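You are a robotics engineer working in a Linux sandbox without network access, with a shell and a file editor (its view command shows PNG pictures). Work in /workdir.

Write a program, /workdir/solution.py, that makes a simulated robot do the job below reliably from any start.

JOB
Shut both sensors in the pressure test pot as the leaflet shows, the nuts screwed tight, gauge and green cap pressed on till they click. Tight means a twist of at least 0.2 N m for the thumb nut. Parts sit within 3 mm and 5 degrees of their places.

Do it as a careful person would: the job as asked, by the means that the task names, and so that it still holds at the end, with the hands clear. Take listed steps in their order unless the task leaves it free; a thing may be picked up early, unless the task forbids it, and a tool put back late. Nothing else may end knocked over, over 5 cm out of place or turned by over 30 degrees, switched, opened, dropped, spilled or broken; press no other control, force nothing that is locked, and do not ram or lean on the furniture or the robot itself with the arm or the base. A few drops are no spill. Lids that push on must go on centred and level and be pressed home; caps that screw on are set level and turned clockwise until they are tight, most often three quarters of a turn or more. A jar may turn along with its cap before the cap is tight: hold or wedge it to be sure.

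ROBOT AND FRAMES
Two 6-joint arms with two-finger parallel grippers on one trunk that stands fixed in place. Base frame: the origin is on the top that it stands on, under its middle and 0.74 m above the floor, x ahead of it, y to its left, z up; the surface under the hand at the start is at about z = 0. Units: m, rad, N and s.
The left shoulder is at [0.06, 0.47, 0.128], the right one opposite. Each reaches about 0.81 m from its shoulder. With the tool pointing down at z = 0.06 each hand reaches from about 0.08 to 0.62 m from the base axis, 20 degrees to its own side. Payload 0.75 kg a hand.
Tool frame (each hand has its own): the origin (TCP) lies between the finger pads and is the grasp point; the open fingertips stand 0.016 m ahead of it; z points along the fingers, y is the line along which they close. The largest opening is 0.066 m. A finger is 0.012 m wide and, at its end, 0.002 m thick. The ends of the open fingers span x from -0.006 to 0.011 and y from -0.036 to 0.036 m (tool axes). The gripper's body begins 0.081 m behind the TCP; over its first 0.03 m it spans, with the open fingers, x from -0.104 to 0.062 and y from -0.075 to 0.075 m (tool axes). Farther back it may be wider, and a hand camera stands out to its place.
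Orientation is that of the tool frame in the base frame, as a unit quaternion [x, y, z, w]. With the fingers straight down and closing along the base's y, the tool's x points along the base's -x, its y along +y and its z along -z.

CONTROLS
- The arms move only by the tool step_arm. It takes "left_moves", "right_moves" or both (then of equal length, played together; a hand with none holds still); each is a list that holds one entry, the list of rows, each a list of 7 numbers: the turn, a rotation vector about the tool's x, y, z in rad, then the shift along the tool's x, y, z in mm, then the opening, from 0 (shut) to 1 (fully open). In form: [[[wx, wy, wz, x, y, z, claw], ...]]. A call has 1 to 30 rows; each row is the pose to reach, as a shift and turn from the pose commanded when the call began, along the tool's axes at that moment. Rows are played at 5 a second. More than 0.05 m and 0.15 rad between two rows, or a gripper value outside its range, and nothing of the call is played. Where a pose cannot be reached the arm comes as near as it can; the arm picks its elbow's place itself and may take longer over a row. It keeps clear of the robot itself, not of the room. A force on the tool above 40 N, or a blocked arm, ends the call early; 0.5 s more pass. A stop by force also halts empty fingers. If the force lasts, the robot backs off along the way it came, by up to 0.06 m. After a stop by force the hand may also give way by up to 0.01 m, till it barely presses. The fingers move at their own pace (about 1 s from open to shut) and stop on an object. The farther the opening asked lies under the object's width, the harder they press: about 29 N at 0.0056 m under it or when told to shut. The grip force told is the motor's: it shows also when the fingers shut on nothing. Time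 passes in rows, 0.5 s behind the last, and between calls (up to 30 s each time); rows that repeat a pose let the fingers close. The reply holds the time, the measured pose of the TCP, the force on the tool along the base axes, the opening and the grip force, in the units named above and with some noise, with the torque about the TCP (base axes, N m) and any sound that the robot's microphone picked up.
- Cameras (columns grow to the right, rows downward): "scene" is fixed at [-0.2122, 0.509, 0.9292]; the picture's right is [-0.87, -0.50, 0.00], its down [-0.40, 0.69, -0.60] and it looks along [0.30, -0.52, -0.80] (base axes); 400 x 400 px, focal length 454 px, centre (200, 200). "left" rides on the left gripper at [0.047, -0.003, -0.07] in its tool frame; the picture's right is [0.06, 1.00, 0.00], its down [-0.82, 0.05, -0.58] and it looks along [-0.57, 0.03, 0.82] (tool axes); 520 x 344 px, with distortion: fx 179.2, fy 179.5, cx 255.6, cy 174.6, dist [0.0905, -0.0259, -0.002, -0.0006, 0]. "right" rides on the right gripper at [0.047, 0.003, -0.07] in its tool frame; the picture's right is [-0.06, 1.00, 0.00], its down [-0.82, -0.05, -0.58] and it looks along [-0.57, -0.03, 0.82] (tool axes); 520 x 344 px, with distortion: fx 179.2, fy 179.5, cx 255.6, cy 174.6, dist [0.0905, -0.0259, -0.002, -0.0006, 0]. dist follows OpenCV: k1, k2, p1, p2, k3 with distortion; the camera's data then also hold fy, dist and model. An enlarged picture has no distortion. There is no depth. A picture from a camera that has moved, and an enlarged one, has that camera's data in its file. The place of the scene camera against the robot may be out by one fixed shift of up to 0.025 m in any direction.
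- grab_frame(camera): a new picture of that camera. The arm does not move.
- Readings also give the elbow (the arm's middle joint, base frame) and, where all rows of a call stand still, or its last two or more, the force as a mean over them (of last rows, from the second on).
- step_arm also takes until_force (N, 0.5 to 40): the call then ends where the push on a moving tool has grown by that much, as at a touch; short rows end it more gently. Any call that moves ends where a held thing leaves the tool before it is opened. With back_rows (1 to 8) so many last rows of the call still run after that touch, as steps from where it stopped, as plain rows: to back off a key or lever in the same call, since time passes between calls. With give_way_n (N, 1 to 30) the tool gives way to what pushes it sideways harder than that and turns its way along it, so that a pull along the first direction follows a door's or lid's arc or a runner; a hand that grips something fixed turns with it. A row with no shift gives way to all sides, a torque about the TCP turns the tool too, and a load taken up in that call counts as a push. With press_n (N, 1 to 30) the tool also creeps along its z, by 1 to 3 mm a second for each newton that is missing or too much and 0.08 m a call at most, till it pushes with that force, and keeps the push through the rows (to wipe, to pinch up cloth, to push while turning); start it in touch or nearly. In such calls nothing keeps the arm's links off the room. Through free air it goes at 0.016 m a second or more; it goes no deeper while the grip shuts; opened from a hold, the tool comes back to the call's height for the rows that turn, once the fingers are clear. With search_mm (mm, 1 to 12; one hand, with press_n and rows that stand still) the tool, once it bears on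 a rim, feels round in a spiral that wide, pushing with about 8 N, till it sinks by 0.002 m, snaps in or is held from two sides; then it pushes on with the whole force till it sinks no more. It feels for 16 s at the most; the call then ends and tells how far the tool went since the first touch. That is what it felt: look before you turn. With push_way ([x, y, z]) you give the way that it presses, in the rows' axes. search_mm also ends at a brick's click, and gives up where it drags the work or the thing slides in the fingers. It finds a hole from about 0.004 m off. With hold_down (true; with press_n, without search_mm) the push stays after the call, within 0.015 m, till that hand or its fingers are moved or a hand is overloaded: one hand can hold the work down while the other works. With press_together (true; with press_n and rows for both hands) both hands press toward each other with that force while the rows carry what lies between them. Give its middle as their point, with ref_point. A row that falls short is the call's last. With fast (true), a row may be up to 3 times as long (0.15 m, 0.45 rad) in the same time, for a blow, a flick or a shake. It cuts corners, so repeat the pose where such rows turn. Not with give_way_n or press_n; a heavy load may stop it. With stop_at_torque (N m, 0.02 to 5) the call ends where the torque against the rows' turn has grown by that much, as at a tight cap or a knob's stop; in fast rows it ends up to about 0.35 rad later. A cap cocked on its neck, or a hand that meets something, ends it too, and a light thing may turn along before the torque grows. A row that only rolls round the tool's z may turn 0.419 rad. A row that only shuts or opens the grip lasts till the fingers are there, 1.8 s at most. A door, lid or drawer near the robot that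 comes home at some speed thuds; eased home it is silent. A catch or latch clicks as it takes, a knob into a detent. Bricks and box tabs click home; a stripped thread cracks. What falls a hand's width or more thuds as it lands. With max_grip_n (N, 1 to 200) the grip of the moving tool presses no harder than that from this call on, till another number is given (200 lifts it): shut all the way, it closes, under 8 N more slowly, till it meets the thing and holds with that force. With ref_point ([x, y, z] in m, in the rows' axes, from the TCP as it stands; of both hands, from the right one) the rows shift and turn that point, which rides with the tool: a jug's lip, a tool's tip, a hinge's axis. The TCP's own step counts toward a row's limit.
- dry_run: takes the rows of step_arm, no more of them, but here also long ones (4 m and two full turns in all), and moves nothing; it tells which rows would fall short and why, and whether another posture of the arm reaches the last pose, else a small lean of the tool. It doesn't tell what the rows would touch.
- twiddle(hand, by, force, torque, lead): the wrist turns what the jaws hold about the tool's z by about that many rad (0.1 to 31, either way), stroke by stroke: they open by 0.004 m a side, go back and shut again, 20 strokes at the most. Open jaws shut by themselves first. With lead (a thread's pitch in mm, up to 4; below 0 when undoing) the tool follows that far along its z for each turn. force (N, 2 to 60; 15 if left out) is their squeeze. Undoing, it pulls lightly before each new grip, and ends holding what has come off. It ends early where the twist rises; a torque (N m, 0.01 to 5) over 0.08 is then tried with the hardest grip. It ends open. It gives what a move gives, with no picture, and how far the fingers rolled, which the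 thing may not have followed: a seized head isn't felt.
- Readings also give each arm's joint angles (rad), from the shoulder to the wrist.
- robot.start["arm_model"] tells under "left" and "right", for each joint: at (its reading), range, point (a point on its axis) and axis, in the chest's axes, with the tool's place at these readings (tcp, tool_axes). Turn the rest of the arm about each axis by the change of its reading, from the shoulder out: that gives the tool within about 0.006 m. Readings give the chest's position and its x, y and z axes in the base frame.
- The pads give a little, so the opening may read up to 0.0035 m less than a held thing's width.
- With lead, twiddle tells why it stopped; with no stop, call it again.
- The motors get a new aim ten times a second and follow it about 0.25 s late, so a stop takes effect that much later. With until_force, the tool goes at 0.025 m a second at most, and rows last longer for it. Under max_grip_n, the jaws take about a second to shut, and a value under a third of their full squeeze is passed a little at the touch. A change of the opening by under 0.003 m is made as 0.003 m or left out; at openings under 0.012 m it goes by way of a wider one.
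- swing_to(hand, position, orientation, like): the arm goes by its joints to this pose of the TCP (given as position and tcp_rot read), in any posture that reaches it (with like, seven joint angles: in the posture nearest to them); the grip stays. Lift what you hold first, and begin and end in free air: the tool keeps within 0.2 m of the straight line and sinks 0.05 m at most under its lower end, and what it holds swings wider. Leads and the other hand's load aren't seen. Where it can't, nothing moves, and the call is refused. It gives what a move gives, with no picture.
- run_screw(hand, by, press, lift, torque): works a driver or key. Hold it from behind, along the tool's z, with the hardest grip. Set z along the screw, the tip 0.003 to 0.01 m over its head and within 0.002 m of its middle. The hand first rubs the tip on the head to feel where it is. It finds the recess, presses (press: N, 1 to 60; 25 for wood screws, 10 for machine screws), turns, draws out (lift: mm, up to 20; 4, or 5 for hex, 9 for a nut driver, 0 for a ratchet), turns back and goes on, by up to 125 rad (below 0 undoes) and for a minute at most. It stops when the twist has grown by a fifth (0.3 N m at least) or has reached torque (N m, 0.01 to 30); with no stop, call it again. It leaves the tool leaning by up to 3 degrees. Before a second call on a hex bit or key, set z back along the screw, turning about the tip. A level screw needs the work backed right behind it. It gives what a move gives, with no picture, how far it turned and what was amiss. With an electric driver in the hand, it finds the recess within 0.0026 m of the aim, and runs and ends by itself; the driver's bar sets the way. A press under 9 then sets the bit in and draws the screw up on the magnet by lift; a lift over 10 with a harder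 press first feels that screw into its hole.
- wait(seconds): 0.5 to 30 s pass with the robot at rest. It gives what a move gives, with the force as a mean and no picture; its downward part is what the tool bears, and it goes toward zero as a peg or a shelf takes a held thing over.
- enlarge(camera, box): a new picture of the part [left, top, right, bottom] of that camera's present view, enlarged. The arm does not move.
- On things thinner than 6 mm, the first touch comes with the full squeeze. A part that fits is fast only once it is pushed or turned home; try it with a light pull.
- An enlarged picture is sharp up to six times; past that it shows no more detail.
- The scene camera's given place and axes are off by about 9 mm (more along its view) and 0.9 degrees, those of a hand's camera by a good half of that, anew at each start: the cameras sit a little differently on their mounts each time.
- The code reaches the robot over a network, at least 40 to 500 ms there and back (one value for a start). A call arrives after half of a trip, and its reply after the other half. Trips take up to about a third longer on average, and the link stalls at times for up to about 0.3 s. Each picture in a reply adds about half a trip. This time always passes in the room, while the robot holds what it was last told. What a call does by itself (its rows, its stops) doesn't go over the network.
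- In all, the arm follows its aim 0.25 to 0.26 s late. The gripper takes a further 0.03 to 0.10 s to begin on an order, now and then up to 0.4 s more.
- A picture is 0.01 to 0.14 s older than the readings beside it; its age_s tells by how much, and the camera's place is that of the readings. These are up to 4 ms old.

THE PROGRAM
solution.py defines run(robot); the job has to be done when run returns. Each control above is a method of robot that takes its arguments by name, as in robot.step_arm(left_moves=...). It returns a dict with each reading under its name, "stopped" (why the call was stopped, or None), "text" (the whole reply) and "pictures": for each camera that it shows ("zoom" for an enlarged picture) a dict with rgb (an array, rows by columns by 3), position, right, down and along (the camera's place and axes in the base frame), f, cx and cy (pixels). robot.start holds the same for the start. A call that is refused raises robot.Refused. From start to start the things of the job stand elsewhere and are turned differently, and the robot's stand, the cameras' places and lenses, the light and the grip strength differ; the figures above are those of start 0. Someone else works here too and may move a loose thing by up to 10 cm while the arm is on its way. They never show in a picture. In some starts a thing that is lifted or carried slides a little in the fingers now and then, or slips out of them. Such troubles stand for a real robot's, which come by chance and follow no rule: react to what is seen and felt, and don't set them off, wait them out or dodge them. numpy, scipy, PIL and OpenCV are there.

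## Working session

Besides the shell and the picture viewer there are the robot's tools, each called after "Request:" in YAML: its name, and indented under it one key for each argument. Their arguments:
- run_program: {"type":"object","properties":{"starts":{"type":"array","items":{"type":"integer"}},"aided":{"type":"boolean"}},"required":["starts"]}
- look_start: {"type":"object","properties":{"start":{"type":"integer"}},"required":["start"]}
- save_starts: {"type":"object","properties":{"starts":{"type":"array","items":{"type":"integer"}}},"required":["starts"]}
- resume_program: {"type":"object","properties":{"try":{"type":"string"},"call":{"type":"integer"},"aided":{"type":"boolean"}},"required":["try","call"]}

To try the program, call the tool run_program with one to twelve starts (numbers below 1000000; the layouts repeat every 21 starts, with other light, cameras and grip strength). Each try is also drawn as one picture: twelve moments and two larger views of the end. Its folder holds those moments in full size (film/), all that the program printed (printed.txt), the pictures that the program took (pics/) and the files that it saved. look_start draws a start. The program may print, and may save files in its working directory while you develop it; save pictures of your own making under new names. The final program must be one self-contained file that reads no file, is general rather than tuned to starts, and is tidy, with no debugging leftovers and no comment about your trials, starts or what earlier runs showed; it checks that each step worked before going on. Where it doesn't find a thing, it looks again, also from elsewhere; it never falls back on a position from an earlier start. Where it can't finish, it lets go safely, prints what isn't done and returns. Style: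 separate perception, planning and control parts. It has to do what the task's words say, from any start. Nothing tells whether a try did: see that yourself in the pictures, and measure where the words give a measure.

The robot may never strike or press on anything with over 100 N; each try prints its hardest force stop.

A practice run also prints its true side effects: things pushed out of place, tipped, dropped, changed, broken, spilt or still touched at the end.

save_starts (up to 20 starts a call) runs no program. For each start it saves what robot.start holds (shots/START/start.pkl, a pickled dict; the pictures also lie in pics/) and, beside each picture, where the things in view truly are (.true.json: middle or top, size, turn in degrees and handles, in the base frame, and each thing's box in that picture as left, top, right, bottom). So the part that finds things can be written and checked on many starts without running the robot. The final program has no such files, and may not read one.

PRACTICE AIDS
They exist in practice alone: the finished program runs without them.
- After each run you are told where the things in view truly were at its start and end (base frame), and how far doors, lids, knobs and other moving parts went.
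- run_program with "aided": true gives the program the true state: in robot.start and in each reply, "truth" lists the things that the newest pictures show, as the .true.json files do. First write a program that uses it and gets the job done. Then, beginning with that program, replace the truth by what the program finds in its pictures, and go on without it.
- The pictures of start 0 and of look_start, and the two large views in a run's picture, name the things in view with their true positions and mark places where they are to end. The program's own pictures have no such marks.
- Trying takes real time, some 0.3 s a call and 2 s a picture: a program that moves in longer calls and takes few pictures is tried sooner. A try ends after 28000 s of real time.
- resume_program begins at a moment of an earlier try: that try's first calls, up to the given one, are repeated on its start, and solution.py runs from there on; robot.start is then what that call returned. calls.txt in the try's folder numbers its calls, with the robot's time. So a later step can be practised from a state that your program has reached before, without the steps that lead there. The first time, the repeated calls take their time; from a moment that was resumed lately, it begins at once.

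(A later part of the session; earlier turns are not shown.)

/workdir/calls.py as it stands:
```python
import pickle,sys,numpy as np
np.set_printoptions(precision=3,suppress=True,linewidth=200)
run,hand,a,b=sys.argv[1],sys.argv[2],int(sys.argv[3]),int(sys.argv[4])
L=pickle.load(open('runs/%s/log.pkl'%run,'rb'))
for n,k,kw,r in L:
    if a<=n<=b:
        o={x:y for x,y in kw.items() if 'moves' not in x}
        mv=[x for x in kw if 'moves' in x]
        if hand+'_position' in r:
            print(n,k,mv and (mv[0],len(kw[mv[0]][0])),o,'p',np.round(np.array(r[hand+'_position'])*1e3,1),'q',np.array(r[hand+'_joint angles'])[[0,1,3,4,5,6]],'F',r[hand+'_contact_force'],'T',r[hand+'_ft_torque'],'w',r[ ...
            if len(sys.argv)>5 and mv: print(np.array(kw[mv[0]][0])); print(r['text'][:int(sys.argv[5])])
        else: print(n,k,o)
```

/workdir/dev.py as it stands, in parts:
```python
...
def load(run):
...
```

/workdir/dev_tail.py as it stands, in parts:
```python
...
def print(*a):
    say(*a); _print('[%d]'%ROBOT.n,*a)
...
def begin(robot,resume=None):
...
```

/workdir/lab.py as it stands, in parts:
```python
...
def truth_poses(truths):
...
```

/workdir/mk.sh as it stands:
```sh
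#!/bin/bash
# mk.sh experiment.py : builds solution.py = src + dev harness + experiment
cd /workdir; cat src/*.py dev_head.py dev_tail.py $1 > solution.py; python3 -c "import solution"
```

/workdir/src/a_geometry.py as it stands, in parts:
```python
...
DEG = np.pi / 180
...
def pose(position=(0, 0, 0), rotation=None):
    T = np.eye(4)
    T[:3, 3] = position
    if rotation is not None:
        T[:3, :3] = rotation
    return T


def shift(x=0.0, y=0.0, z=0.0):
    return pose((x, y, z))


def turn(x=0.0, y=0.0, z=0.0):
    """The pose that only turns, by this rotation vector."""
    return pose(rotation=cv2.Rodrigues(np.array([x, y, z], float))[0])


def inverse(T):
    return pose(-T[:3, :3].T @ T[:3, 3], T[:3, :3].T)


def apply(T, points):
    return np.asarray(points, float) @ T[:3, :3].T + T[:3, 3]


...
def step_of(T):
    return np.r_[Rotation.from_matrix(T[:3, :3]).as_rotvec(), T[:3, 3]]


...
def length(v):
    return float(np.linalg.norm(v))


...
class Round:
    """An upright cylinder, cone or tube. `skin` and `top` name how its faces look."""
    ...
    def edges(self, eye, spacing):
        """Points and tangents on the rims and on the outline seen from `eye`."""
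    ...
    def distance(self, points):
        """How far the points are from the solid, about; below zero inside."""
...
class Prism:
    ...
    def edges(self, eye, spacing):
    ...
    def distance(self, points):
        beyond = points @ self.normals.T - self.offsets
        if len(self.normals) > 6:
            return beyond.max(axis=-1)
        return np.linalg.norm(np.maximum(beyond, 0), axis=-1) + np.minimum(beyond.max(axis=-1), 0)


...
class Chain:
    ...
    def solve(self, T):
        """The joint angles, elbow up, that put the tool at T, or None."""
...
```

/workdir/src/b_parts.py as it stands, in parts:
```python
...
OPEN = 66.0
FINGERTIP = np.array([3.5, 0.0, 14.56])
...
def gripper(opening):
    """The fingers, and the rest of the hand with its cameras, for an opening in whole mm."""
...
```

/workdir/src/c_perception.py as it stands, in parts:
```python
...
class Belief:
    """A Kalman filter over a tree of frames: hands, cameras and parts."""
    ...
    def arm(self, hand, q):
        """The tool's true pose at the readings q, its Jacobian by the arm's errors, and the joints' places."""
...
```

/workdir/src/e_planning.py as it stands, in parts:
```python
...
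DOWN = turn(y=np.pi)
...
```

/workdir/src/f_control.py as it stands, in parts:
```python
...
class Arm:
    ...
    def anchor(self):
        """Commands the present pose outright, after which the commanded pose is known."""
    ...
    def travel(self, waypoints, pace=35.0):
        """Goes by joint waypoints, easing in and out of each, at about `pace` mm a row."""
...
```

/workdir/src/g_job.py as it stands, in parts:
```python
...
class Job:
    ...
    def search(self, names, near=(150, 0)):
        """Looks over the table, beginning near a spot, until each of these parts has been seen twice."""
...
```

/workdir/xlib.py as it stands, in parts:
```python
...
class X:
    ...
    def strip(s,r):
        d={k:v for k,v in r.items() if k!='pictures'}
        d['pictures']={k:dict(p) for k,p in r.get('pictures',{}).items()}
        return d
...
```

View /workdir/runs/044_start15/film.png

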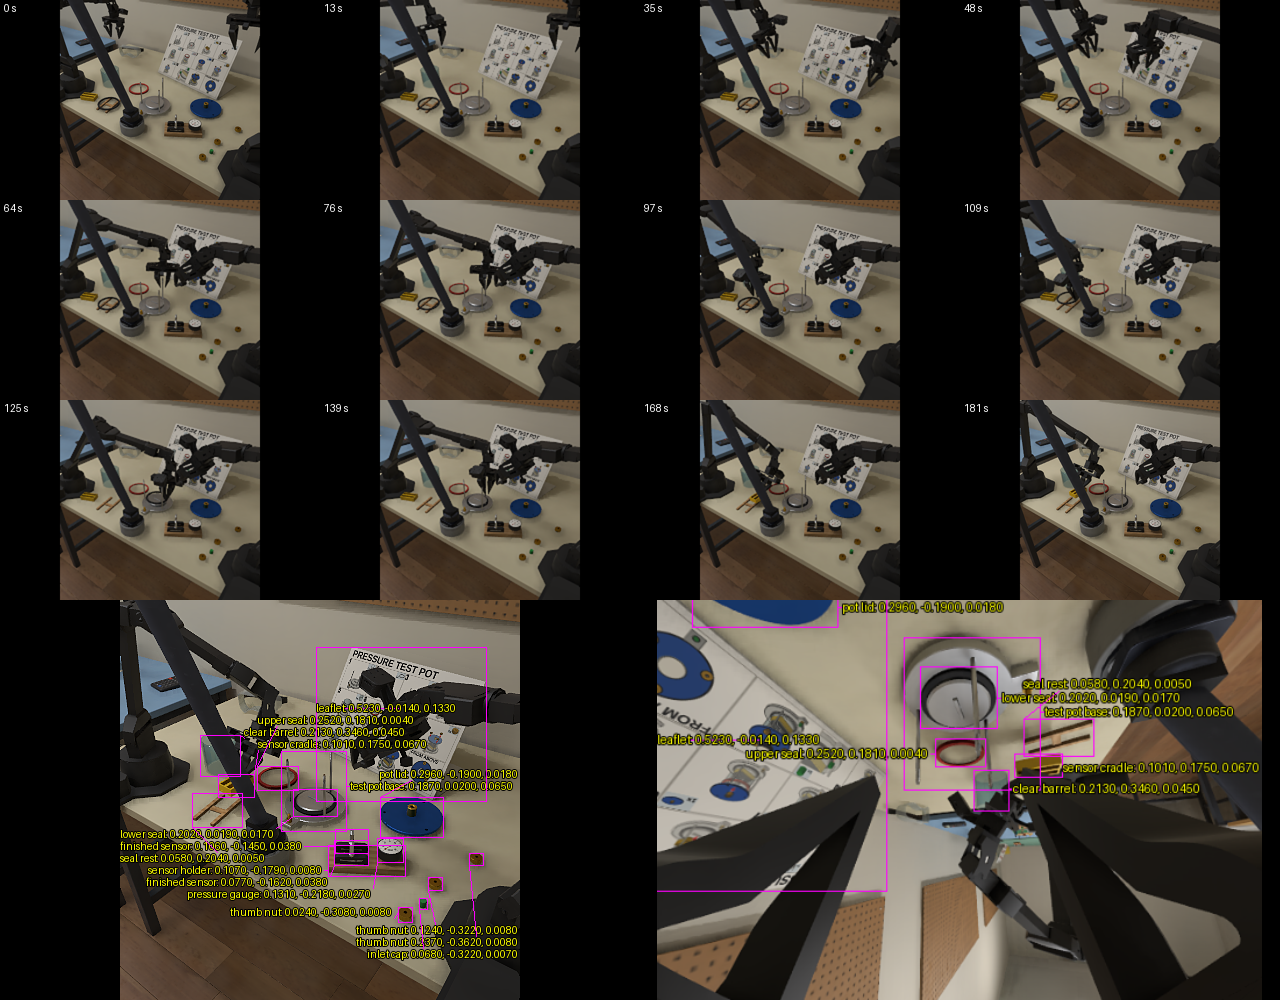

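```bash
cd /workdir && cat lab.py | head -70; cat m.sh; cat rp.py | head -60
```

```text
# offline helpers around the src parts
import pickle, glob, os, sys, time
for _f in sorted(glob.glob('/workdir/src/*.py')): exec(compile(open(_f).read(),_f,'exec'))
np.set_printoptions(precision=2,suppress=True,linewidth=170)
TN={'test pot base':'base','lower seal':'lower seal','upper seal':'upper seal','sensor cradle':'cradle','clear barrel':'barrel','pot lid':'lid','thumb nut':'nut','pressure gauge':'gauge','inlet cap':'cap','finished sensor':'sensor','sensor holder':'holder'}
def truth_poses(truths):
    P={}
    for tr in truths:
        for t in tr or []:
            if t['name'] not in TN: continue
            k=TN[t['name']]; c=np.array(t['centre'])*1000
            T=shift(c[0],c[1],t['foot_top_z'][0]*1000)@turn(z=t['yaw']*DEG)
            if k=='base': T=T@shift(y=15)
            same=[n for n in P if kind_of(n)==k]
            if any(length(P[n][:2,3]-T[:2,3])<8 for n in same): continue
            P[k+(' %d'%(len(same)+1) if k in('nut','sensor') else '')]=T
    return P
def draw(rgb,fits,scale=1):
    im=cv2.resize(rgb,None,fx=scale,fy=scale,interpolation=cv2.INTER_CUBIC)
    for f in fits:
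        if not hasattr(f,'outline'): continue
        for p,ok in zip(f.outline.pixels,f.agreeing):
            cv2.circle(im,tuple(np.round(((p+.5)*scale-.5)*16).astype(int)),12,(0,255,0) if ok else (255,0,255),-1,cv2.LINE_AA,4)
    return im
def sheet(ims,cols,name='v/a.png'):
    h=max(i.shape[0] for i in ims); w=max(i.shape[1] for i in ims)
    ims=[np.pad(i,((0,h-i.shape[0]),(0,w-i.shape[1]),(0,0))) for i in ims]
    while len(ims)%cols: ims.append(ims[0]*0)
    cv2.imwrite(name,np.vstack([np.hstack(ims[i:i+cols]) for i in range(0,len(ims),cols)])[...,::-1])
DM=np.array([1/DEG]*3+[1]*3)
def wire(im,v,Tc,T,shape,col=(0,255,255),sp=3):
    A=inverse(Tc)@T; eye=inverse(A)[:3,3]
    P=apply(A,np.vstack([s.edges(eye,sp)[0] for s in shape.solids])); P=P[P[:,2]>5]
    for p in v.pixels(P):
        if abs(p).max()<3000: cv2.circle(im,tuple(np.round(p*16).astype(int)),8,col,-1,cv2.LINE_AA,4)
    return im
def load_cp(path):
    st=pickle.load(open(path,'rb')); B=Belief(st['start']); B.__dict__.update(st['belief']); B.parts={n:SHAPES[kind_of(n)] for n in st['parts']}; return B,st
def replay(run):
    run=sorted(glob.glob('/workdir/runs/%s*'%run))[0]; L=pickle.load(open(run+'/log.pkl','rb'))
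    files=sorted(glob.glob(run+'/pics/*_zoom.png'),key=lambda f:int(os.path.basename(f).split('_')[0])); E=[x for x in L if x[1]=='enlarge']
    for x,f in zip(E,files[len(files)-len(E):]): x[3]['file']=f
    return L
def picture(r):
    p=dict(r['pictures']['zoom']); p['rgb']=cv2.imread(r['file'])[...,::-1].copy(); return p
def gam(rgb,g=.6): return (255*(np.clip(rgb,0,255)/255)**g).astype(np.uint8)
import types as _t; _M=_t.ModuleType('<run_path>'); _M.__dict__.update(globals()); sys.modules['<run_path>']=_M
#!/bin/bash
# m.sh run cols n1 n2 ... : montage of fit pictures (f) or raw (prefix r)
python3 - "$@" <<'PY'
import sys,cv2,glob,numpy as np
sys.path.insert(0,'/workdir')
if any(a[0]=='r' for a in sys.argv[3:]):
    from lab import replay
    R={n:r.get('file') for n,k,kw,r in replay(sys.argv[1])}
run=glob.glob('/workdir/runs/%s*'%sys.argv[1])[0]; cols=int(sys.argv[2]); ims=[]
for a in sys.argv[3:]:
    f=R[int(a[1:])] if a[0]=='r' else '%s/fit_%03d.jpg'%(run,int(a))
    im=cv2.imread(f); im=np.zeros((347,520,3),np.uint8) if im is None else im; im=cv2.resize(im,(520,347)) if im.shape[:2]!=(347,520) else im
    im=(255*(im/255.)**0.75).astype(np.uint8); cv2.putText(im,a,(3,14),0,0.5,(0,255,255),1); ims.append(im)
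while len(ims)%cols: ims.append(ims[0]*0)
cv2.imwrite('/workdir/v/a.png',np.vstack([np.hstack(ims[i:i+cols]) for i in range(0,len(ims),cols)]))
PY
# offline replay of a run's replies through the current code: rp.py RUN [last call]
import sys,os,pickle,glob,subprocess,cv2
run=sys.argv[1]; last=int(sys.argv[2]) if len(sys.argv)>2 else 10**9
os.chdir('/workdir'); from lab import replay,picture
L=replay(run); d=sorted(glob.glob('/workdir/runs/%s*'%run))[0]
src=''.join(open(f).read() for f in sorted(glob.glob('src/*.py'))+['dev_head.py','dev_tail.py'])
import types; M=types.ModuleType('<run_path>'); sys.modules['<run_path>']=M; exec(compile(src,'solution.py','exec'),M.__dict__)
st=pickle.load(open(sorted(glob.glob(d+'/cp_*.pkl'))[-1],'rb'))
class End(BaseException): pass
class Fake:
    class Refused(Exception): pass
    start=st['start']; i=0
    def __getattr__(s,k):
        def call(**kw):
            if s.i>=min(len(L),last) or L[s.i][1]!=k: raise End('diverged at %d: %s'%(s.i+1,k))
            r=dict(L[s.i][3]); s.i+=1
            if k=='enlarge': r['pictures']={'zoom':picture(r)}
            return r
        return call
os.makedirs('/workdir/runs/rp',exist_ok=True); os.chdir('/workdir/runs/rp')
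if len(sys.argv)>3: exec(open('/workdir/'+sys.argv[3]).read(),M.__dict__)
job=M.begin(Fake())
try: job.do()
except End as e: print(e)
M.report(job)
```

```bash
cd /workdir && grep -h -A1 "\] pick " runs/03[89]*/log.txt runs/044*/log.txt | grep -v look | head -0; for d in runs/038* runs/039* runs/044*; do grep "held:" $d/log.txt | python3 -c "
import sys,re
for l in sys.stdin:
    v=[float(x) for x in re.findall(r'-?\d+\.?\d*',l.split('plan')[1])]
    if max(map(abs,v[:2]))>4 or max(map(abs,v[3:]))>3.5: print('$d',l.strip()[:110])
"; done; python3 - <<'E'
import json,glob
names={}
for s in range(20):
    for f in glob.glob('/workdir/shots/%d/pics/*.true.json'%s):
        d=json.load(open(f))
        d=d if isinstance(d,list) else d.get('things') or list(d.values())[0]
        for t in d:
            names.setdefault(t['name'],{})[s]=t
for n,v in names.items():
    t=list(v.values())[0]; print(n,len(v),{k:t[k] for k in t if k not in('box','name')})
for s in range(20):
    a=names['seal rest'].get(s); b=names['lower seal'].get(s)
    if a and b: print(s,a['centre'],a['yaw'],b['centre'])
E
```

```text
runs/038_start3 [67|129s] held: width 3.5 vs plan [ 0.16  8.47 -0.33 -1.15 -0.01 -0.89]
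runs/039_start3 [65|129s] held: width 3.5 vs plan [-0.44 15.93 -0.76 -2.23 -0.13 -0.69]
runs/039_start4 [71|150s] held: width 3.5 vs plan [-0.12 24.81 -0.41 -5.35 -0.07 -0.77]
runs/039_start4 [97|197s] held: width 3.5 vs plan [-0.29 24.21 -0.42 -5.26 -0.05 -0.42]
runs/039_start4 [125|249s] held: width 3.5 vs plan [-0.37 22.87 -0.1  -4.54 -0.11 -1.12]
runs/039_start4 [150|294s] held: width 3.5 vs plan [-0.18 25.28 -0.02 -4.6  -0.03 -0.25]
runs/039_start8 [338|589s] held: width 23.6 vs plan [ 4.94 -1.53 -2.25 -0.3   0.63 -1.2 ]
runs/044_start15 [80|164s] held: width 6.2 vs plan [ 3.65 20.03  0.29 -6.12  1.03 -0.09]
runs/044_start3 [80|154s] held: width 6.2 vs plan [-2.5  12.27 -0.18 -2.78 -0.71  0.21]
test pot base 20 {'centre': [0.195, -0.022, 0.065], 'size': [0.148, 0.178, 0.13], 'yaw': -90.0, 'tilt': 0, 'foot_top_z': [0.0, 0.13]}
lower seal 20 {'centre': [0.031, 0.144, 0.012], 'size': [0.105, 0.105, 0.006], 'yaw': -80.0, 'tilt': 0, 'foot_top_z': [0.009, 0.015]}
sensor cradle 20 {'centre': [-0.01, 0.258, 0.01], 'size': [0.074, 0.042, 0.02], 'yaw': -88.0, 'tilt': 0, 'foot_top_z': [0.0, 0.02]}
finished sensor 20 {'centre': [0.072, -0.177, 0.038], 'size': [0.068, 0.012, 0.068], 'yaw': -68.0, 'tilt': 0, 'foot_top_z': [0.004, 0.072]}
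clear barrel 20 {'centre': [0.189, 0.306, 0.045], 'size': [0.1, 0.1, 0.09], 'yaw': -89.0, 'tilt': 0, 'foot_top_z': [0.0, 0.09]}
upper seal 20 {'centre': [0.254, 0.171, 0.004], 'size': [0.108, 0.108, 0.008], 'yaw': -85.0, 'tilt': 0, 'foot_top_z': [0.0, 0.008]}
pot lid 20 {'centre': [0.273, -0.213, 0.018], 'size': [0.144, 0.144, 0.035], 'yaw': -80.0, 'tilt': 0, 'foot_top_z': [0.0, 0.035]}
thumb nut 20 {'centre': [0.292, -0.349, 0.008], 'size': [0.025, 0.025, 0.015], 'yaw': -85.0, 'tilt': 0, 'foot_top_z': [0.0, 0.015]}
pressure gauge 20 {'centre': [0.085, -0.254, 0.027], 'size': [0.05, 0.05, 0.043], 'yaw': -68.0, 'tilt': 0, 'foot_top_z': [0.005, 0.048]}
safety goggles 13 {'centre': [0.6, 0.54, 0.037], 'size': [0.164, 0.159, 0.076], 'yaw': -76.0, 'tilt': 1, 'foot_top_z': [-0.001, 0.076]}
sensor holder 14 {'centre': [0.068, -0.212, 0.008], 'size': [0.15, 0.068, 0.016], 'yaw': -68.0, 'tilt': 0, 'foot_top_z': [0.0, 0.016]}
leaflet 11 {'centre': [0.499, -0.048, 0.133], 'size': [0.42, 0.193, 0.265], 'yaw': -98.0, 'tilt': 0, 'foot_top_z': [0.0, 0.265]}
inlet cap 14 {'centre': [0.19, -0.373, 0.007], 'size': [0.014, 0.014, 0.014], 'yaw': -116.0, 'tilt': 0, 'foot_top_z': [0.0, 0.014]}
seal rest 7 {'centre': [0.053, 0.201, 0.005], 'size': [0.062, 0.112, 0.009], 'yaw': -75.0, 'tilt': 0, 'foot_top_z': [0.0, 0.009]}
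box of wood screws 6 {'centre': [0.64, -0.55, 0.026], 'size': [0.112, 0.072, 0.052], 'yaw': -98.0, 'tilt': 0, 'foot_top_z': [0.0, 0.052]}
1 [0.053, 0.201, 0.005] -75.0 [0.053, 0.201, 0.012]
5 [0.047, 0.129, 0.005] -74.0 [0.047, 0.129, 0.012]
6 [0.073, 0.171, 0.005] -93.0 [0.073, 0.171, 0.012]
8 [0.266, -0.205, 0.005] 79.0 [0.266, -0.205, 0.012]
12 [0.27, -0.204, 0.005] 95.0 [0.27, -0.204, 0.012]
16 [0.218, -0.182, 0.005] 98.0 [0.218, -0.182, 0.012]
18 [0.249, -0.177, 0.005] 67.0 [0.249, -0.177, 0.012]
```

```bash
cd /workdir && ./m.sh 044_start15 3 r72 r75 r80 80 r82 r87 && cp v/a.png v/b.png && grep -n "look\|stock" runs/044_start5/log.txt | tail -8 | cut -c1-120; ls runs/044_start5/fit_3[345]*
```

```text
211:[331|615s]   look left base:280/0.75/0 nut 1:22/0.86/0
217:[337|632s]   look right !nut 2:69/0.07/2
220:[342|640s]   stock right 
222:[344|646s]   stock right 
226:[348|665s]   stock right 
228:[350|668s]   stock right 
232:[354|688s]   stock right 
234:[356|691s]   stock right 
runs/044_start5/fit_331.jpg
runs/044_start5/fit_337.jpg
runs/044_start5/fit_342.jpg
runs/044_start5/fit_344.jpg
runs/044_start5/fit_348.jpg
runs/044_start5/fit_350.jpg
runs/044_start5/fit_354.jpg
runs/044_start5/fit_356.jpg
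```

View /workdir/v/b.png

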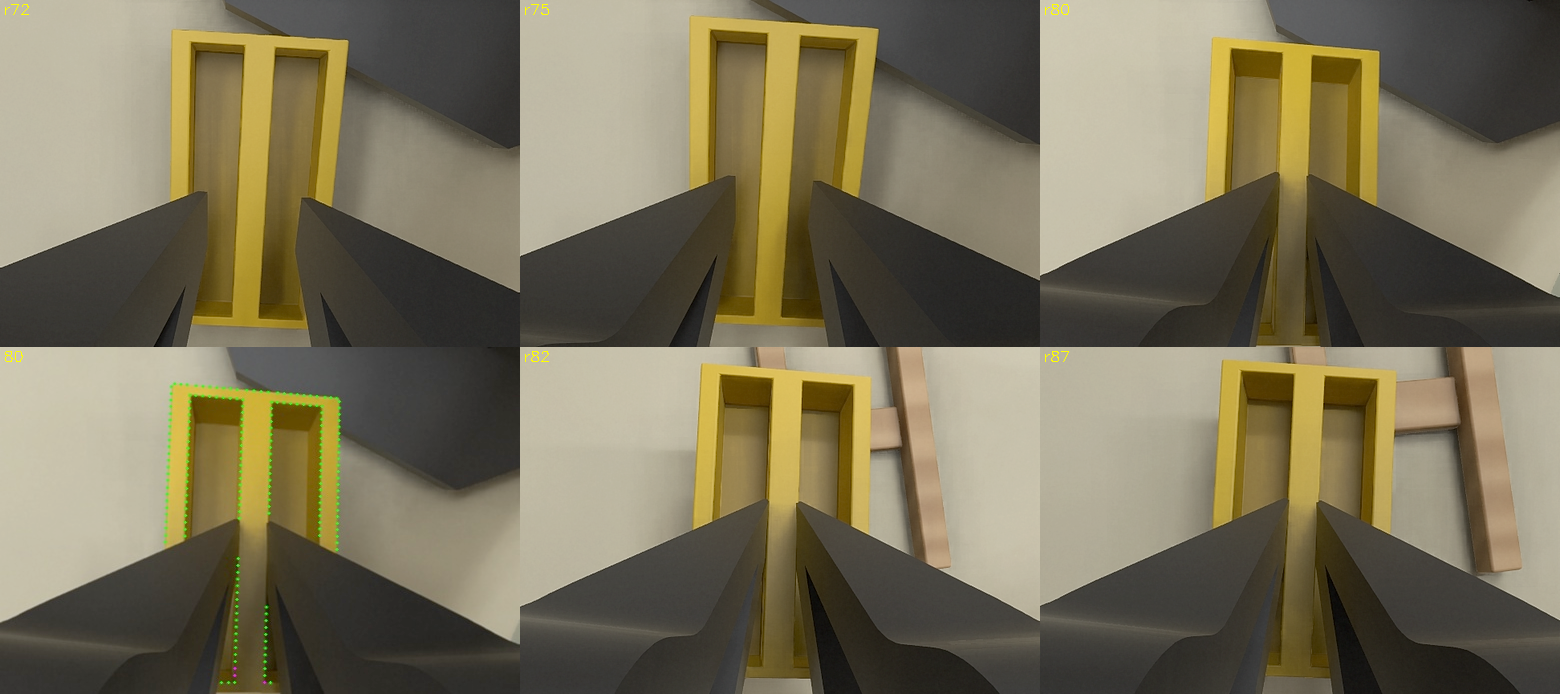

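```bash
cd /workdir && ./m.sh 044_start5 2 r337 r342 r344 r348 && python3 - <<'E'
from lab import *
for s in (3,4,15,1,11,17,19,5):
    st=pickle.load(open('shots/%d/start.pkl'%s,'rb')); B=Belief(st)
    import json
    tr=[]
    for f in glob.glob('shots/%d/pics/*.true.json'%s):
        d=json.load(open(f)); tr+=d if isinstance(d,list) else d.get('things') or list(d.values())[0]
    P=truth_poses([tr]); T=P['cradle']; sh=B.chains['left'].shoulder
    c=apply(T,[(x,y,0) for x in(-37,37) for y in(-21,21)])-sh
    print(s,sh,B.chains['right'].shoulder,T[:2,3],[(np.round(p[:2]).tolist(),round(length(p[:2]),1)) for p in c if length(p[:2])<135])
E
```

```text
3 [ 60. 470. 128.] [  60. -470.  128.] [ 45. 322.] [([-22.0, -106.0], 108.3), ([17.0, -120.0], 121.7)]
4 [ 59.9 470.  127.9] [  59.9 -470.   127.9] [ 98. 344.] [([15.0, -91.0], 91.7), ([56.0, -88.0], 104.2)]
15 [ 59.9 469.9 128. ] [  59.9 -470.1  128. ] [ 43. 329.] [([-50.0, -114.0], 125.0), ([-11.0, -99.0], 99.4)]
1 [ 60.09 469.99 128.1 ] [  59.91 -470.01  128.1 ] [ 75. 338.] [([1.0, -92.0], 91.7), ([43.0, -100.0], 108.4)]
11 [ 60.09 470.09 128.1 ] [  59.91 -469.91  128.1 ] [ 80. 334.] [([-8.0, -104.0], 104.1), ([33.0, -96.0], 101.4)]
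17 [ 60.19 470.09 128.2 ] [  60.01 -469.91  128.2 ] [ 58. 323.] [([-7.0, -105.0], 105.1), ([32.0, -121.0], 125.3)]
19 [ 60.19 469.89 128.  ] [  60.01 -470.11  128.  ] [ 51. 331.] [([-30.0, -102.0], 105.7), ([12.0, -102.0], 103.0)]
5 [ 59.99 470.09 127.9 ] [  59.81 -469.91  127.9 ] [  9. 274.] []
```

View /workdir/v/a.png

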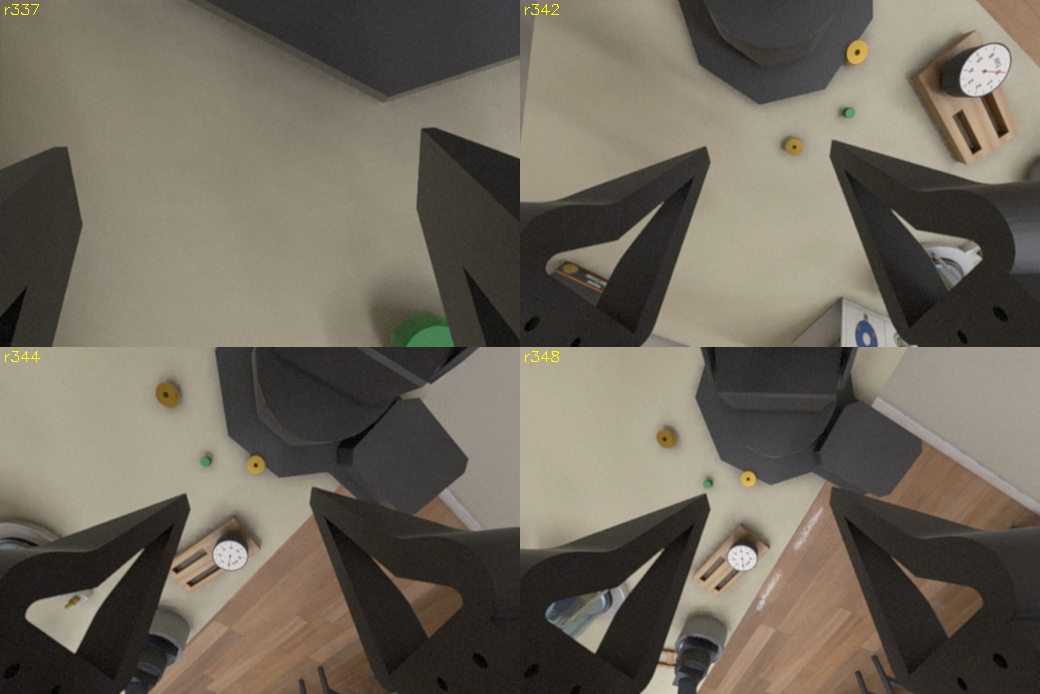

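```bash
cd /workdir && python3 calls.py 044_start12 left 551 575 | cut -c1-170; python3 - <<'E'
import pickle
L=pickle.load(open('/workdir/runs/044_start12/log.pkl','rb'))
for n,k,kw,r in L:
    if 'out of reach' in r.get('text',''): print(n,r['text'][:600]); print()
E
grep -n "dry_run" *.py | head
```

```text
551 step_arm ('right_moves', 7) {} p [116.5 183.4 210.1] q [ 1.351 -0.634  2.334  0.052  0.77  -0.021] F [-0.3, 0.8, 0.1] T [0.03, 0.01, 0.01] w 0.0657 
552 step_arm ('right_moves', 30) {} p [116.5 183.4 210.1] q [ 1.351 -0.634  2.334  0.052  0.77  -0.021] F [-0.3, -0.1, 0.1] T [0.01, 0.04, -0.02] w 0.0657 
553 step_arm ('right_moves', 3) {} p [116.5 183.4 210.1] q [ 1.351 -0.634  2.334  0.052  0.77  -0.021] F [-0.6, 0.2, 0.1] T [-0.04, -0.03, 0.01] w 0.0657 
554 step_arm ('right_moves', 1) {} p [116.5 183.4 210.1] q [ 1.351 -0.634  2.334  0.052  0.77  -0.021] F [0.4, 0.0, -0.2] T [0.03, 0.0, 0.0] w 0.0657 
555 step_arm ('left_moves', 17) {} p [131.9 361.4  74.2] q [ 0.965 -0.311  2.501  0.014  1.358 -0.054] F [-0.5, 0.0, -0.5] T [-0.02, -0.07, 0.0] w 0.0657 
556 step_arm ('left_moves', 1) {} p [131.9 361.3  74.2] q [ 0.965 -0.311  2.501  0.014  1.358 -0.052] F [0.3, 1.4, -0.9] T [-0.1, -0.08, -0.02] w 0.0387 
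557 enlarge {'camera': 'left', 'box': [201, 98, 305, 167]}
558 step_arm ('left_moves', 6) {} p [131.1 360.6  66.4] q [ 0.967 -0.284  2.513  0.019  1.326 -0.044] F [1.1, -0.5, 5.0] T [0.18, 0.07, -0.04] w 0.0387 
559 swing_to [] {'hand': 'left', 'position': [0.13245148569312265, 0.35746062526225086, 0.06876223607282725], 'orientation': [0.46834750562283645, 0.86031850344468, 0.082
560 step_arm ('left_moves', 2) {} p [130.7 360.2  66.3] q [ 0.97  -0.283  2.513  0.019  1.325 -0.04 ] F [-0.7, 3.0, -1.4] T [-0.07, -0.09, -0.04] w 0.0387 
561 step_arm ('left_moves', 6) {} p [129.7 359.3  91.2] q [ 0.974 -0.34   2.463  0.024  1.438 -0.037] F [-2.3, 2.6, -2.2] T [-0.18, -0.05, 0.06] w 0.0387 
562 step_arm ('left_moves', 6) {} p [129.3 358.2 116.5] q [ 0.977 -0.384  2.402  0.026  1.546 -0.031] F [0.2, 0.6, -2.1] T [-0.02, -0.06, -0.01] w 0.0387 
563 step_arm ('right_moves', 2) {} p [129.1 358.2 116.8] q [ 0.979 -0.384  2.402  0.024  1.548 -0.03 ] F [-0.9, 2.5, -2.8] T [-0.17, -0.1, 0.0] w 0.0387 
564 step_arm ('left_moves', 9) {} p [155.2 399.3 197.4] q [ 0.572 -0.641  2.257  0.04   1.778 -0.016] F [1.5, 0.9, -0.6] T [0.06, 0.15, 0.0] w 0.0387 
565 step_arm ('left_moves', 1) {} p [155.3 399.2 197.4] q [ 0.574 -0.641  2.257  0.038  1.778 -0.016] F [-0.5, -0.4, -0.9] T [0.03, -0.01, -0.01] w 0.0657 
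566 enlarge {'camera': 'left', 'box': [0, 0, 520, 344]}
567 step_arm ('left_moves', 9) {} p [125.9 372.9 197.5] q [ 0.74  -0.675  2.276  0.141  1.766  0.429] F [2.9, -0.4, -0.3] T [-0.05, -0.09, 0.01] w 0.0657 
568 enlarge {'camera': 'left', 'box': [0, 0, 520, 344]}
569 step_arm ('right_moves', 5) {} p [125.8 372.9 197.5] q [ 0.74  -0.677  2.276  0.141  1.766  0.429] F [1.1, 0.0, 0.0] T [-0.05, -0.03, 0.0] w 0.0657 
570 step_arm ('left_moves', 12) {} p [129.5 360.4  74.9] q [ 0.976 -0.321  2.505  0.021  1.358 -0.044] F [-0.1, -1.1, 0.2] T [0.15, -0.01, 0.0] w 0.0657 
571 step_arm ('left_moves', 1) {} p [129.5 360.4  74.9] q [ 0.972 -0.321  2.505  0.023  1.358 -0.045] F [-0.1, 0.5, 0.7] T [0.01, 0.12, 0.03] w 0.0387 
572 enlarge {'camera': 'left', 'box': [205, 98, 309, 167]}
573 step_arm ('left_moves', 6) {} p [129.6 359.9  73.9] q [ 0.972 -0.318  2.506  0.023  1.351 -0.045] F [0.9, -0.5, 4.3] T [0.13, 0.11, -0.02] w 0.0387 
574 swing_to [] {'hand': 'left', 'position': [0.13046475936102309, 0.35877645790670315, 0.07519764985325174], 'orientation': [0.4731105733033506, 0.8596692935063099, 0.07
575 step_arm ('left_moves', 2) {} p [129.3 360.2  73.7] q [ 0.974 -0.318  2.506  0.023  1.351 -0.044] F [1.3, -1.3, 1.2] T [0.06, 0.06, -0.03] w 0.0387 
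558 t: 949.6
left_position: [0.1311, 0.3606, 0.0664]
left_tcp_rot: [0.47, 0.859, 0.084, -0.187]
left_contact_force: [1.1, -0.5, 5.0]
left_ft_torque: [0.18, 0.07, -0.04]
left_gripper_width: 0.0387
left_grasp_force: 0.1
left_joint angles: [0.967, -0.284, 0.0, 2.513, 0.019, 1.326, -0.044]
left_elbow: [0.0448, 0.4922, 0.433]
left hand out of reach, approached as far as the arm can: row 3 (row 3: the arm would meet the robot's body; short by 0.005 m and 0.0 rad)
right_position: [0.112, -0.1544, 0.2173]
right_tcp_rot: [-0.622, 0.697, 0.215, 0.284]
right_contact_force: [-0.2, -2.6, -2.0]
right_ft_torque:

573 t: 971.3
left_position: [0.1296, 0.3599, 0.0739]
left_tcp_rot: [0.473, 0.858, 0.079, -0.181]
left_contact_force: [0.9, -0.5, 4.3]
left_ft_torque: [0.13, 0.11, -0.02]
left_gripper_width: 0.0387
left_grasp_force: 0.1
left_joint angles: [0.972, -0.318, 0.0, 2.506, 0.023, 1.351, -0.045]
left_elbow: [0.0388, 0.5011, 0.4318]
left hand out of reach, approached as far as the arm can: row 2 (row 2: the arm would meet the robot's body; short by 0.007 m and 0.0 rad)
right_position: [0.1127, -0.1535, 0.2143]
right_tcp_rot: [-0.623, 0.698, 0.209, 0.283]
right_contact_force: [0.5, 0.5, -0.6]
right_ft_torque

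588 t: 993.1
left_position: [0.1305, 0.361, 0.0738]
left_tcp_rot: [0.474, 0.858, 0.079, -0.181]
left_contact_force: [-1.3, -2.0, 3.9]
left_ft_torque: [0.18, 0.14, 0.06]
left_gripper_width: 0.0387
left_grasp_force: 0.1
left_joint angles: [0.965, -0.318, 0.0, 2.508, 0.019, 1.351, -0.052]
left_elbow: [0.0389, 0.501, 0.432]
left hand out of reach, approached as far as the arm can: row 2 (row 2: the arm would meet the robot's body; short by 0.007 m and 0.0 rad)
right_position: [0.1123, -0.1527, 0.2157]
right_tcp_rot: [-0.622, 0.697, 0.212, 0.285]
right_contact_force: [1.8, 0.6, -0.5]
right_ft_torque: [

600 t: 1011.9
left_position: [0.1311, 0.3592, 0.0894]
left_tcp_rot: [0.431, 0.882, 0.07, -0.178]
left_contact_force: [1.6, -0.4, 3.8]
left_ft_torque: [0.13, 0.15, 0.03]
left_gripper_width: 0.0657
left_grasp_force: 0.1
left_joint angles: [0.939, -0.361, 0.0, 2.477, 0.042, 1.41, 0.012]
left_elbow: [0.03, 0.5109, 0.4301]
left hand out of reach, approached as far as the arm can: row 9 (row 9: the arm would meet the robot's body; short by 0.011 m and 0.07 rad)
right_position: [0.1116, -0.153, 0.2138]
right_tcp_rot: [-0.625, 0.696, 0.215, 0.28]
right_contact_force: [-0.4, 0.8, -1.5]
right_ft_torque: [0.
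```

```bash
cd /workdir && cat > e12.py <<'E'
def run(robot):
    job=begin(robot); B=job.belief; arm=job.arms['left']; ch=arm.chain
    arm.anchor()
    def P(r,z,lean,roll,az):
        return pose(ch.shoulder*(1,1,0))@turn(z=az*DEG)@shift(r,0,z)@DOWN@turn(y=lean*DEG)@turn(z=roll*DEG)@pose(-FINGERTIP)
    arm.travel([ch.solve(P(230,170,15,0,-50))])
    out=[]
    def probe(z,lean,roll,op,az):
        rs=[260]+list(np.linspace(190,78,29))
        rows=[step_of(inverse(arm.command)@P(r,z,lean,roll,az)).tolist()+[op/OPEN] for r in rs]
        try: t=robot.dry_run(left_moves=[rows])['text']
        except robot.Refused as e: t='REFUSED '+str(e)
        out.append(((z,lean,roll,op,az),t))
    for z,lean,roll in itertools.product((5,25,50,75,100,130,170),(0,15,22,30,38,45,55),(0,45,90,150)):
        probe(z,lean,roll,39,-50)
    for z,lean,op,az in itertools.product((5,50,100),(15,30,45),(0,27,66),(-50,-90,-10)):
        probe(z,lean,0,op,az)
    pickle.dump((out,FIRST),open('probe.pkl','wb'))
    _print(out[0][1][:900]); _print(out[8][1][:900])
E
./mk.sh e12.py
```

```text
(no output)
```

Request:
run_program:
  starts: [12]
  aided: true

```text
start 12: the program ran to its end; ended at 30 s after 279 calls; force stops 0; side effects: none; picture: runs/045_start12/film.png
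truly, at the start (base frame, m): test pot base middle [0.169, -0.006, 0.065], turned 84.0 degrees; lower seal middle [0.27, -0.204, 0.012], turned 95.0 degrees; sensor cradle middle [0.23, -0.368, 0.01], turned 98.0 degrees; finished sensor middle [0.284, 0.172, 0.038], turned 101.0 degrees; finished sensor middle [0.251, 0.165, 0.038], turned 101.0 degrees; clear barrel middle [0.089, -0.306, 0.045], turned 68.0 degrees; upper seal middle [0.063, -0.183, 0.004], turned 100.0 degrees; pot lid middle [0.099, 0.208, 0.018], turned 103.0 degrees; thumb nut middle [0.129, 0.369, 0.008], turned 74.0 degrees; thumb nut middle [0.082, 0.338, 0.008], turned 100.0 degrees; thumb nut middle [-0.029, 0.258, 0.008], turned 109.0 degrees; pressure gauge middle [0.252, 0.243, 0.027], turned 101.0 degrees; inlet cap middle [0.246, 0.345, 0.007], turned 80.0 degrees; seal rest middle [0.27, -0.204, 0.005], turned 95.0 degrees; sensor holder middle [0.261, 0.198, 0.008], turned 101.0 degrees
truly, at the end (base frame, m): test pot base middle [0.169, -0.006, 0.065], turned 84.0 degrees; lower seal middle [0.27, -0.204, 0.012], turned 95.0 degrees; sensor cradle middle [0.23, -0.368, 0.01], turned 98.0 degrees; finished sensor middle [0.284, 0.172, 0.038], turned 101.0 degrees; finished sensor middle [0.251, 0.165, 0.038], turned 101.0 degrees; clear barrel middle [0.089, -0.306, 0.045], turned 68.0 degrees; upper seal middle [0.063, -0.183, 0.004], turned 100.0 degrees; pot lid middle [0.099, 0.208, 0.018], turned 103.0 degrees; thumb nut middle [0.129, 0.369, 0.008], turned 74.0 degrees; thumb nut middle [0.082, 0.338, 0.008], turned 100.0 degrees; thumb nut middle [-0.029, 0.258, 0.008], turned 109.0 degrees; pressure gauge middle [0.252, 0.243, 0.027], turned 101.0 degrees; inlet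 cap middle [0.246, 0.345, 0.007], turned 80.0 degrees; sensor holder middle [0.261, 0.198, 0.008], turned 101.0 degrees; seal rest middle [0.27, -0.204, 0.005], turned 95.0 degrees
left hand would fall short: row 17, 18, 19, 20, 21, 22, 23, 24, 25, 26, 27, 28, 29, 30 (row 17: the arm would meet the robot's body; short by 0.005 m and 0.0 rad; no clear posture reaches the last pose from here)
left hand would fall short: row 23, 24, 25, 26, 27, 28, 29, 30 (row 23: the arm would meet the robot's body; short by 0.006 m and 0.0 rad; no clear posture reaches the last pose from here)
```

```bash
cd /workdir && cat > t45.py <<'E'
from lab import *
import re
out,st=pickle.load(open('runs/045_start12/probe.pkl','rb'))
B=Belief(st); ch=B.chains['left']; rs=[260]+list(np.linspace(190,78,29))
def P(r,z,lean,roll,az):
    return pose(ch.shoulder*(1,1,0))@turn(z=az*DEG)@shift(r,0,z)@DOWN@turn(y=lean*DEG)@turn(z=roll*DEG)@pose(-FINGERTIP)
D={}
for k,t in out:
    m=re.search(r'\(row (\d+): ([^;]*); short by ([\d.]+) m',t)
    D[k]=(rs[int(m.group(1))-1],m.group(2),float(m.group(3))*1e3) if m else (None,t[:60],0)
if __name__=='__main__':
    print({v[1] for v in D.values()})
    for roll in (0,45,90,150):
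        print('roll',roll)
        for z in (5,25,50,75,100,130,170):
            print(z,[ '%s%s'%(D[z,l,roll,39,-50][0] and round(D[z,l,roll,39,-50][0]+D[z,l,roll,39,-50][2]),'' if 'body' in D[z,l,roll,39,-50][1] else '*') for l in (0,15,22,30,38,45,55)])
    for z,lean in itertools.product((5,50,100),(15,30,45)):
        print(z,lean,[[D[z,lean,0,op,az][0] and round(D[z,lean,0,op,az][0]+D[z,lean,0,op,az][2]) for op in (0,27,66)] for az in (-50,-90,-10)])
E
python3 t45.py
```

```text
{"the arm would meet the robot's body", 'every row is in reach'}
roll 0
5 ['135', '118', '112', '108', '104', '100', '92']
25 ['131', '119', '117', '115', '115', '114', '114']
50 ['124', '120', '120', '119', '119', '119', '118']
75 ['120', '120', '120', '119', '119', '119', '118']
100 ['None*', 'None*', 'None*', 'None*', 'None*', 'None*', 'None*']
130 ['None*', 'None*', 'None*', 'None*', 'None*', 'None*', 'None*']
170 ['None*', 'None*', 'None*', 'None*', 'None*', 'None*', 'None*']
roll 45
5 ['166', '146', '137', '131', '127', '125', '121']
25 ['163', '139', '137', '135', '132', '130', '126']
50 ['148', '138', '137', '135', '132', '130', '126']
75 ['139', '137', '135', '122', '109', '105', '106']
100 ['95', '92', '89', '91', '97', '100', '105']
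130 ['None*', 'None*', 'None*', 'None*', 'None*', 'None*', 'None*']
170 ['None*', 'None*', 'None*', 'None*', 'None*', 'None*', 'None*']
roll 90
5 ['178', '159', '151', '146', '142', '140', '138']
25 ['175', '158', '151', '148', '145', '142', '138']
50 ['166', '155', '150', '148', '145', '142', '138']
75 ['155', '151', '116', '109', '95', '94', '98']
100 ['100', '96', '92', '89', '91', '94', '98']
130 ['None*', 'None*', 'None*', 'None*', 'None*', 'None*', 'None*']
170 ['None*', 'None*', 'None*', 'None*', 'None*', 'None*', 'None*']
roll 150
5 ['168', '150', '140', '133', '129', '126', '122']
25 ['165', '147', '139', '136', '134', '132', '129']
50 ['154', '142', '137', '136', '134', '132', '129']
75 ['141', '138', '137', '133', '127', '124', '121']
100 ['85', '83', '81', 'None*', '84', '91', '94']
130 ['None*', 'None*', 'None*', 'None*', 'None*', 'None*', 'None*']
170 ['None*', 'None*', 'None*', 'None*', 'None*', 'None*', 'None*']
5 15 [[118, 118, 118], [115, 115, 115], [117, 117, 117]]
5 30 [[108, 108, 108], [105, 105, 105], [108, 108, 108]]
5 45 [[100, 100, 100], [96, 96, 96], [100, 100, 100]]
50 15 [[120, 120, 120], [116, 116, 116], [119, 119, 119]]
50 30 [[119, 119, 119], [116, 116, 116], [119, 119, 119]]
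50 45 [[119, 119, 119], [115, 115, 115], [119, 119, 119]]
100 15 [[None, None, None], [None, None, None], [None, None, None]]
100 30 [[None, None, None], [None, None, None], [None, None, None]]
100 45 [[None, None, None], [None, None, None], [None, None, None]]
```

```bash
cd /workdir && cat > t46.py <<'E'
from t45 import *
from scipy.optimize import least_squares
keys=[k for k in D if D[k][0]]
dense=lambda sh: np.vstack([s.edges(np.array([1e4,0,0]),2.0)[0] for s in sh.solids])
pts=np.vstack([dense(s) for s in gripper(66)])
W={k:apply(P(D[k][0]+D[k][2],k[0],k[1],k[2],k[4]),pts)-ch.shoulder*(1,1,0) for k in keys}
def res(x):
    c=Round('robot',x[0],x[1],x[2],x[3:5])
    return np.array([c.distance(W[k]).min() for k in keys])
s=least_squares(res,[118,30,89,0,0],loss='soft_l1'); print(s.x,np.std(s.fun),np.percentile(s.fun,[0,5,50,95,100]))
for k,r in zip(keys,s.fun):
    if abs(r)>3.5 and k[3]==39: print(k,round(r,1))
E
python3 t46.py
```

```text
[107.78  32.36  87.45  11.25  -1.98] 2.9930287747695283 [-8.91 -4.67  0.02  3.61 12.15]
(5, 0, 45, 39, -50) -5.4
(5, 15, 45, 39, -50) -8.7
(5, 15, 90, 39, -50) -4.3
(5, 22, 45, 39, -50) -8.9
(5, 22, 90, 39, -50) -3.5
(5, 30, 45, 39, -50) -4.6
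(5, 38, 45, 39, -50) -4.1
(25, 0, 0, 39, -50) -4.7
(25, 0, 45, 39, -50) -7.8
(25, 0, 90, 39, -50) -4.5
(25, 15, 45, 39, -50) -6.5
(50, 0, 45, 39, -50) -5.7
(50, 15, 45, 39, -50) -5.1
(75, 0, 45, 39, -50) -4.7
(75, 38, 90, 39, -50) 3.9
(100, 0, 45, 39, -50) 12.1
(100, 0, 90, 39, -50) 12.1
(100, 0, 150, 39, -50) 12.1
(100, 15, 45, 39, -50) 5.6
(100, 15, 90, 39, -50) 11.4
(100, 15, 150, 39, -50) 6.6
(100, 22, 90, 39, -50) 5.5
(100, 22, 150, 39, -50) 4.1
(100, 55, 150, 39, -50) -4.8
```

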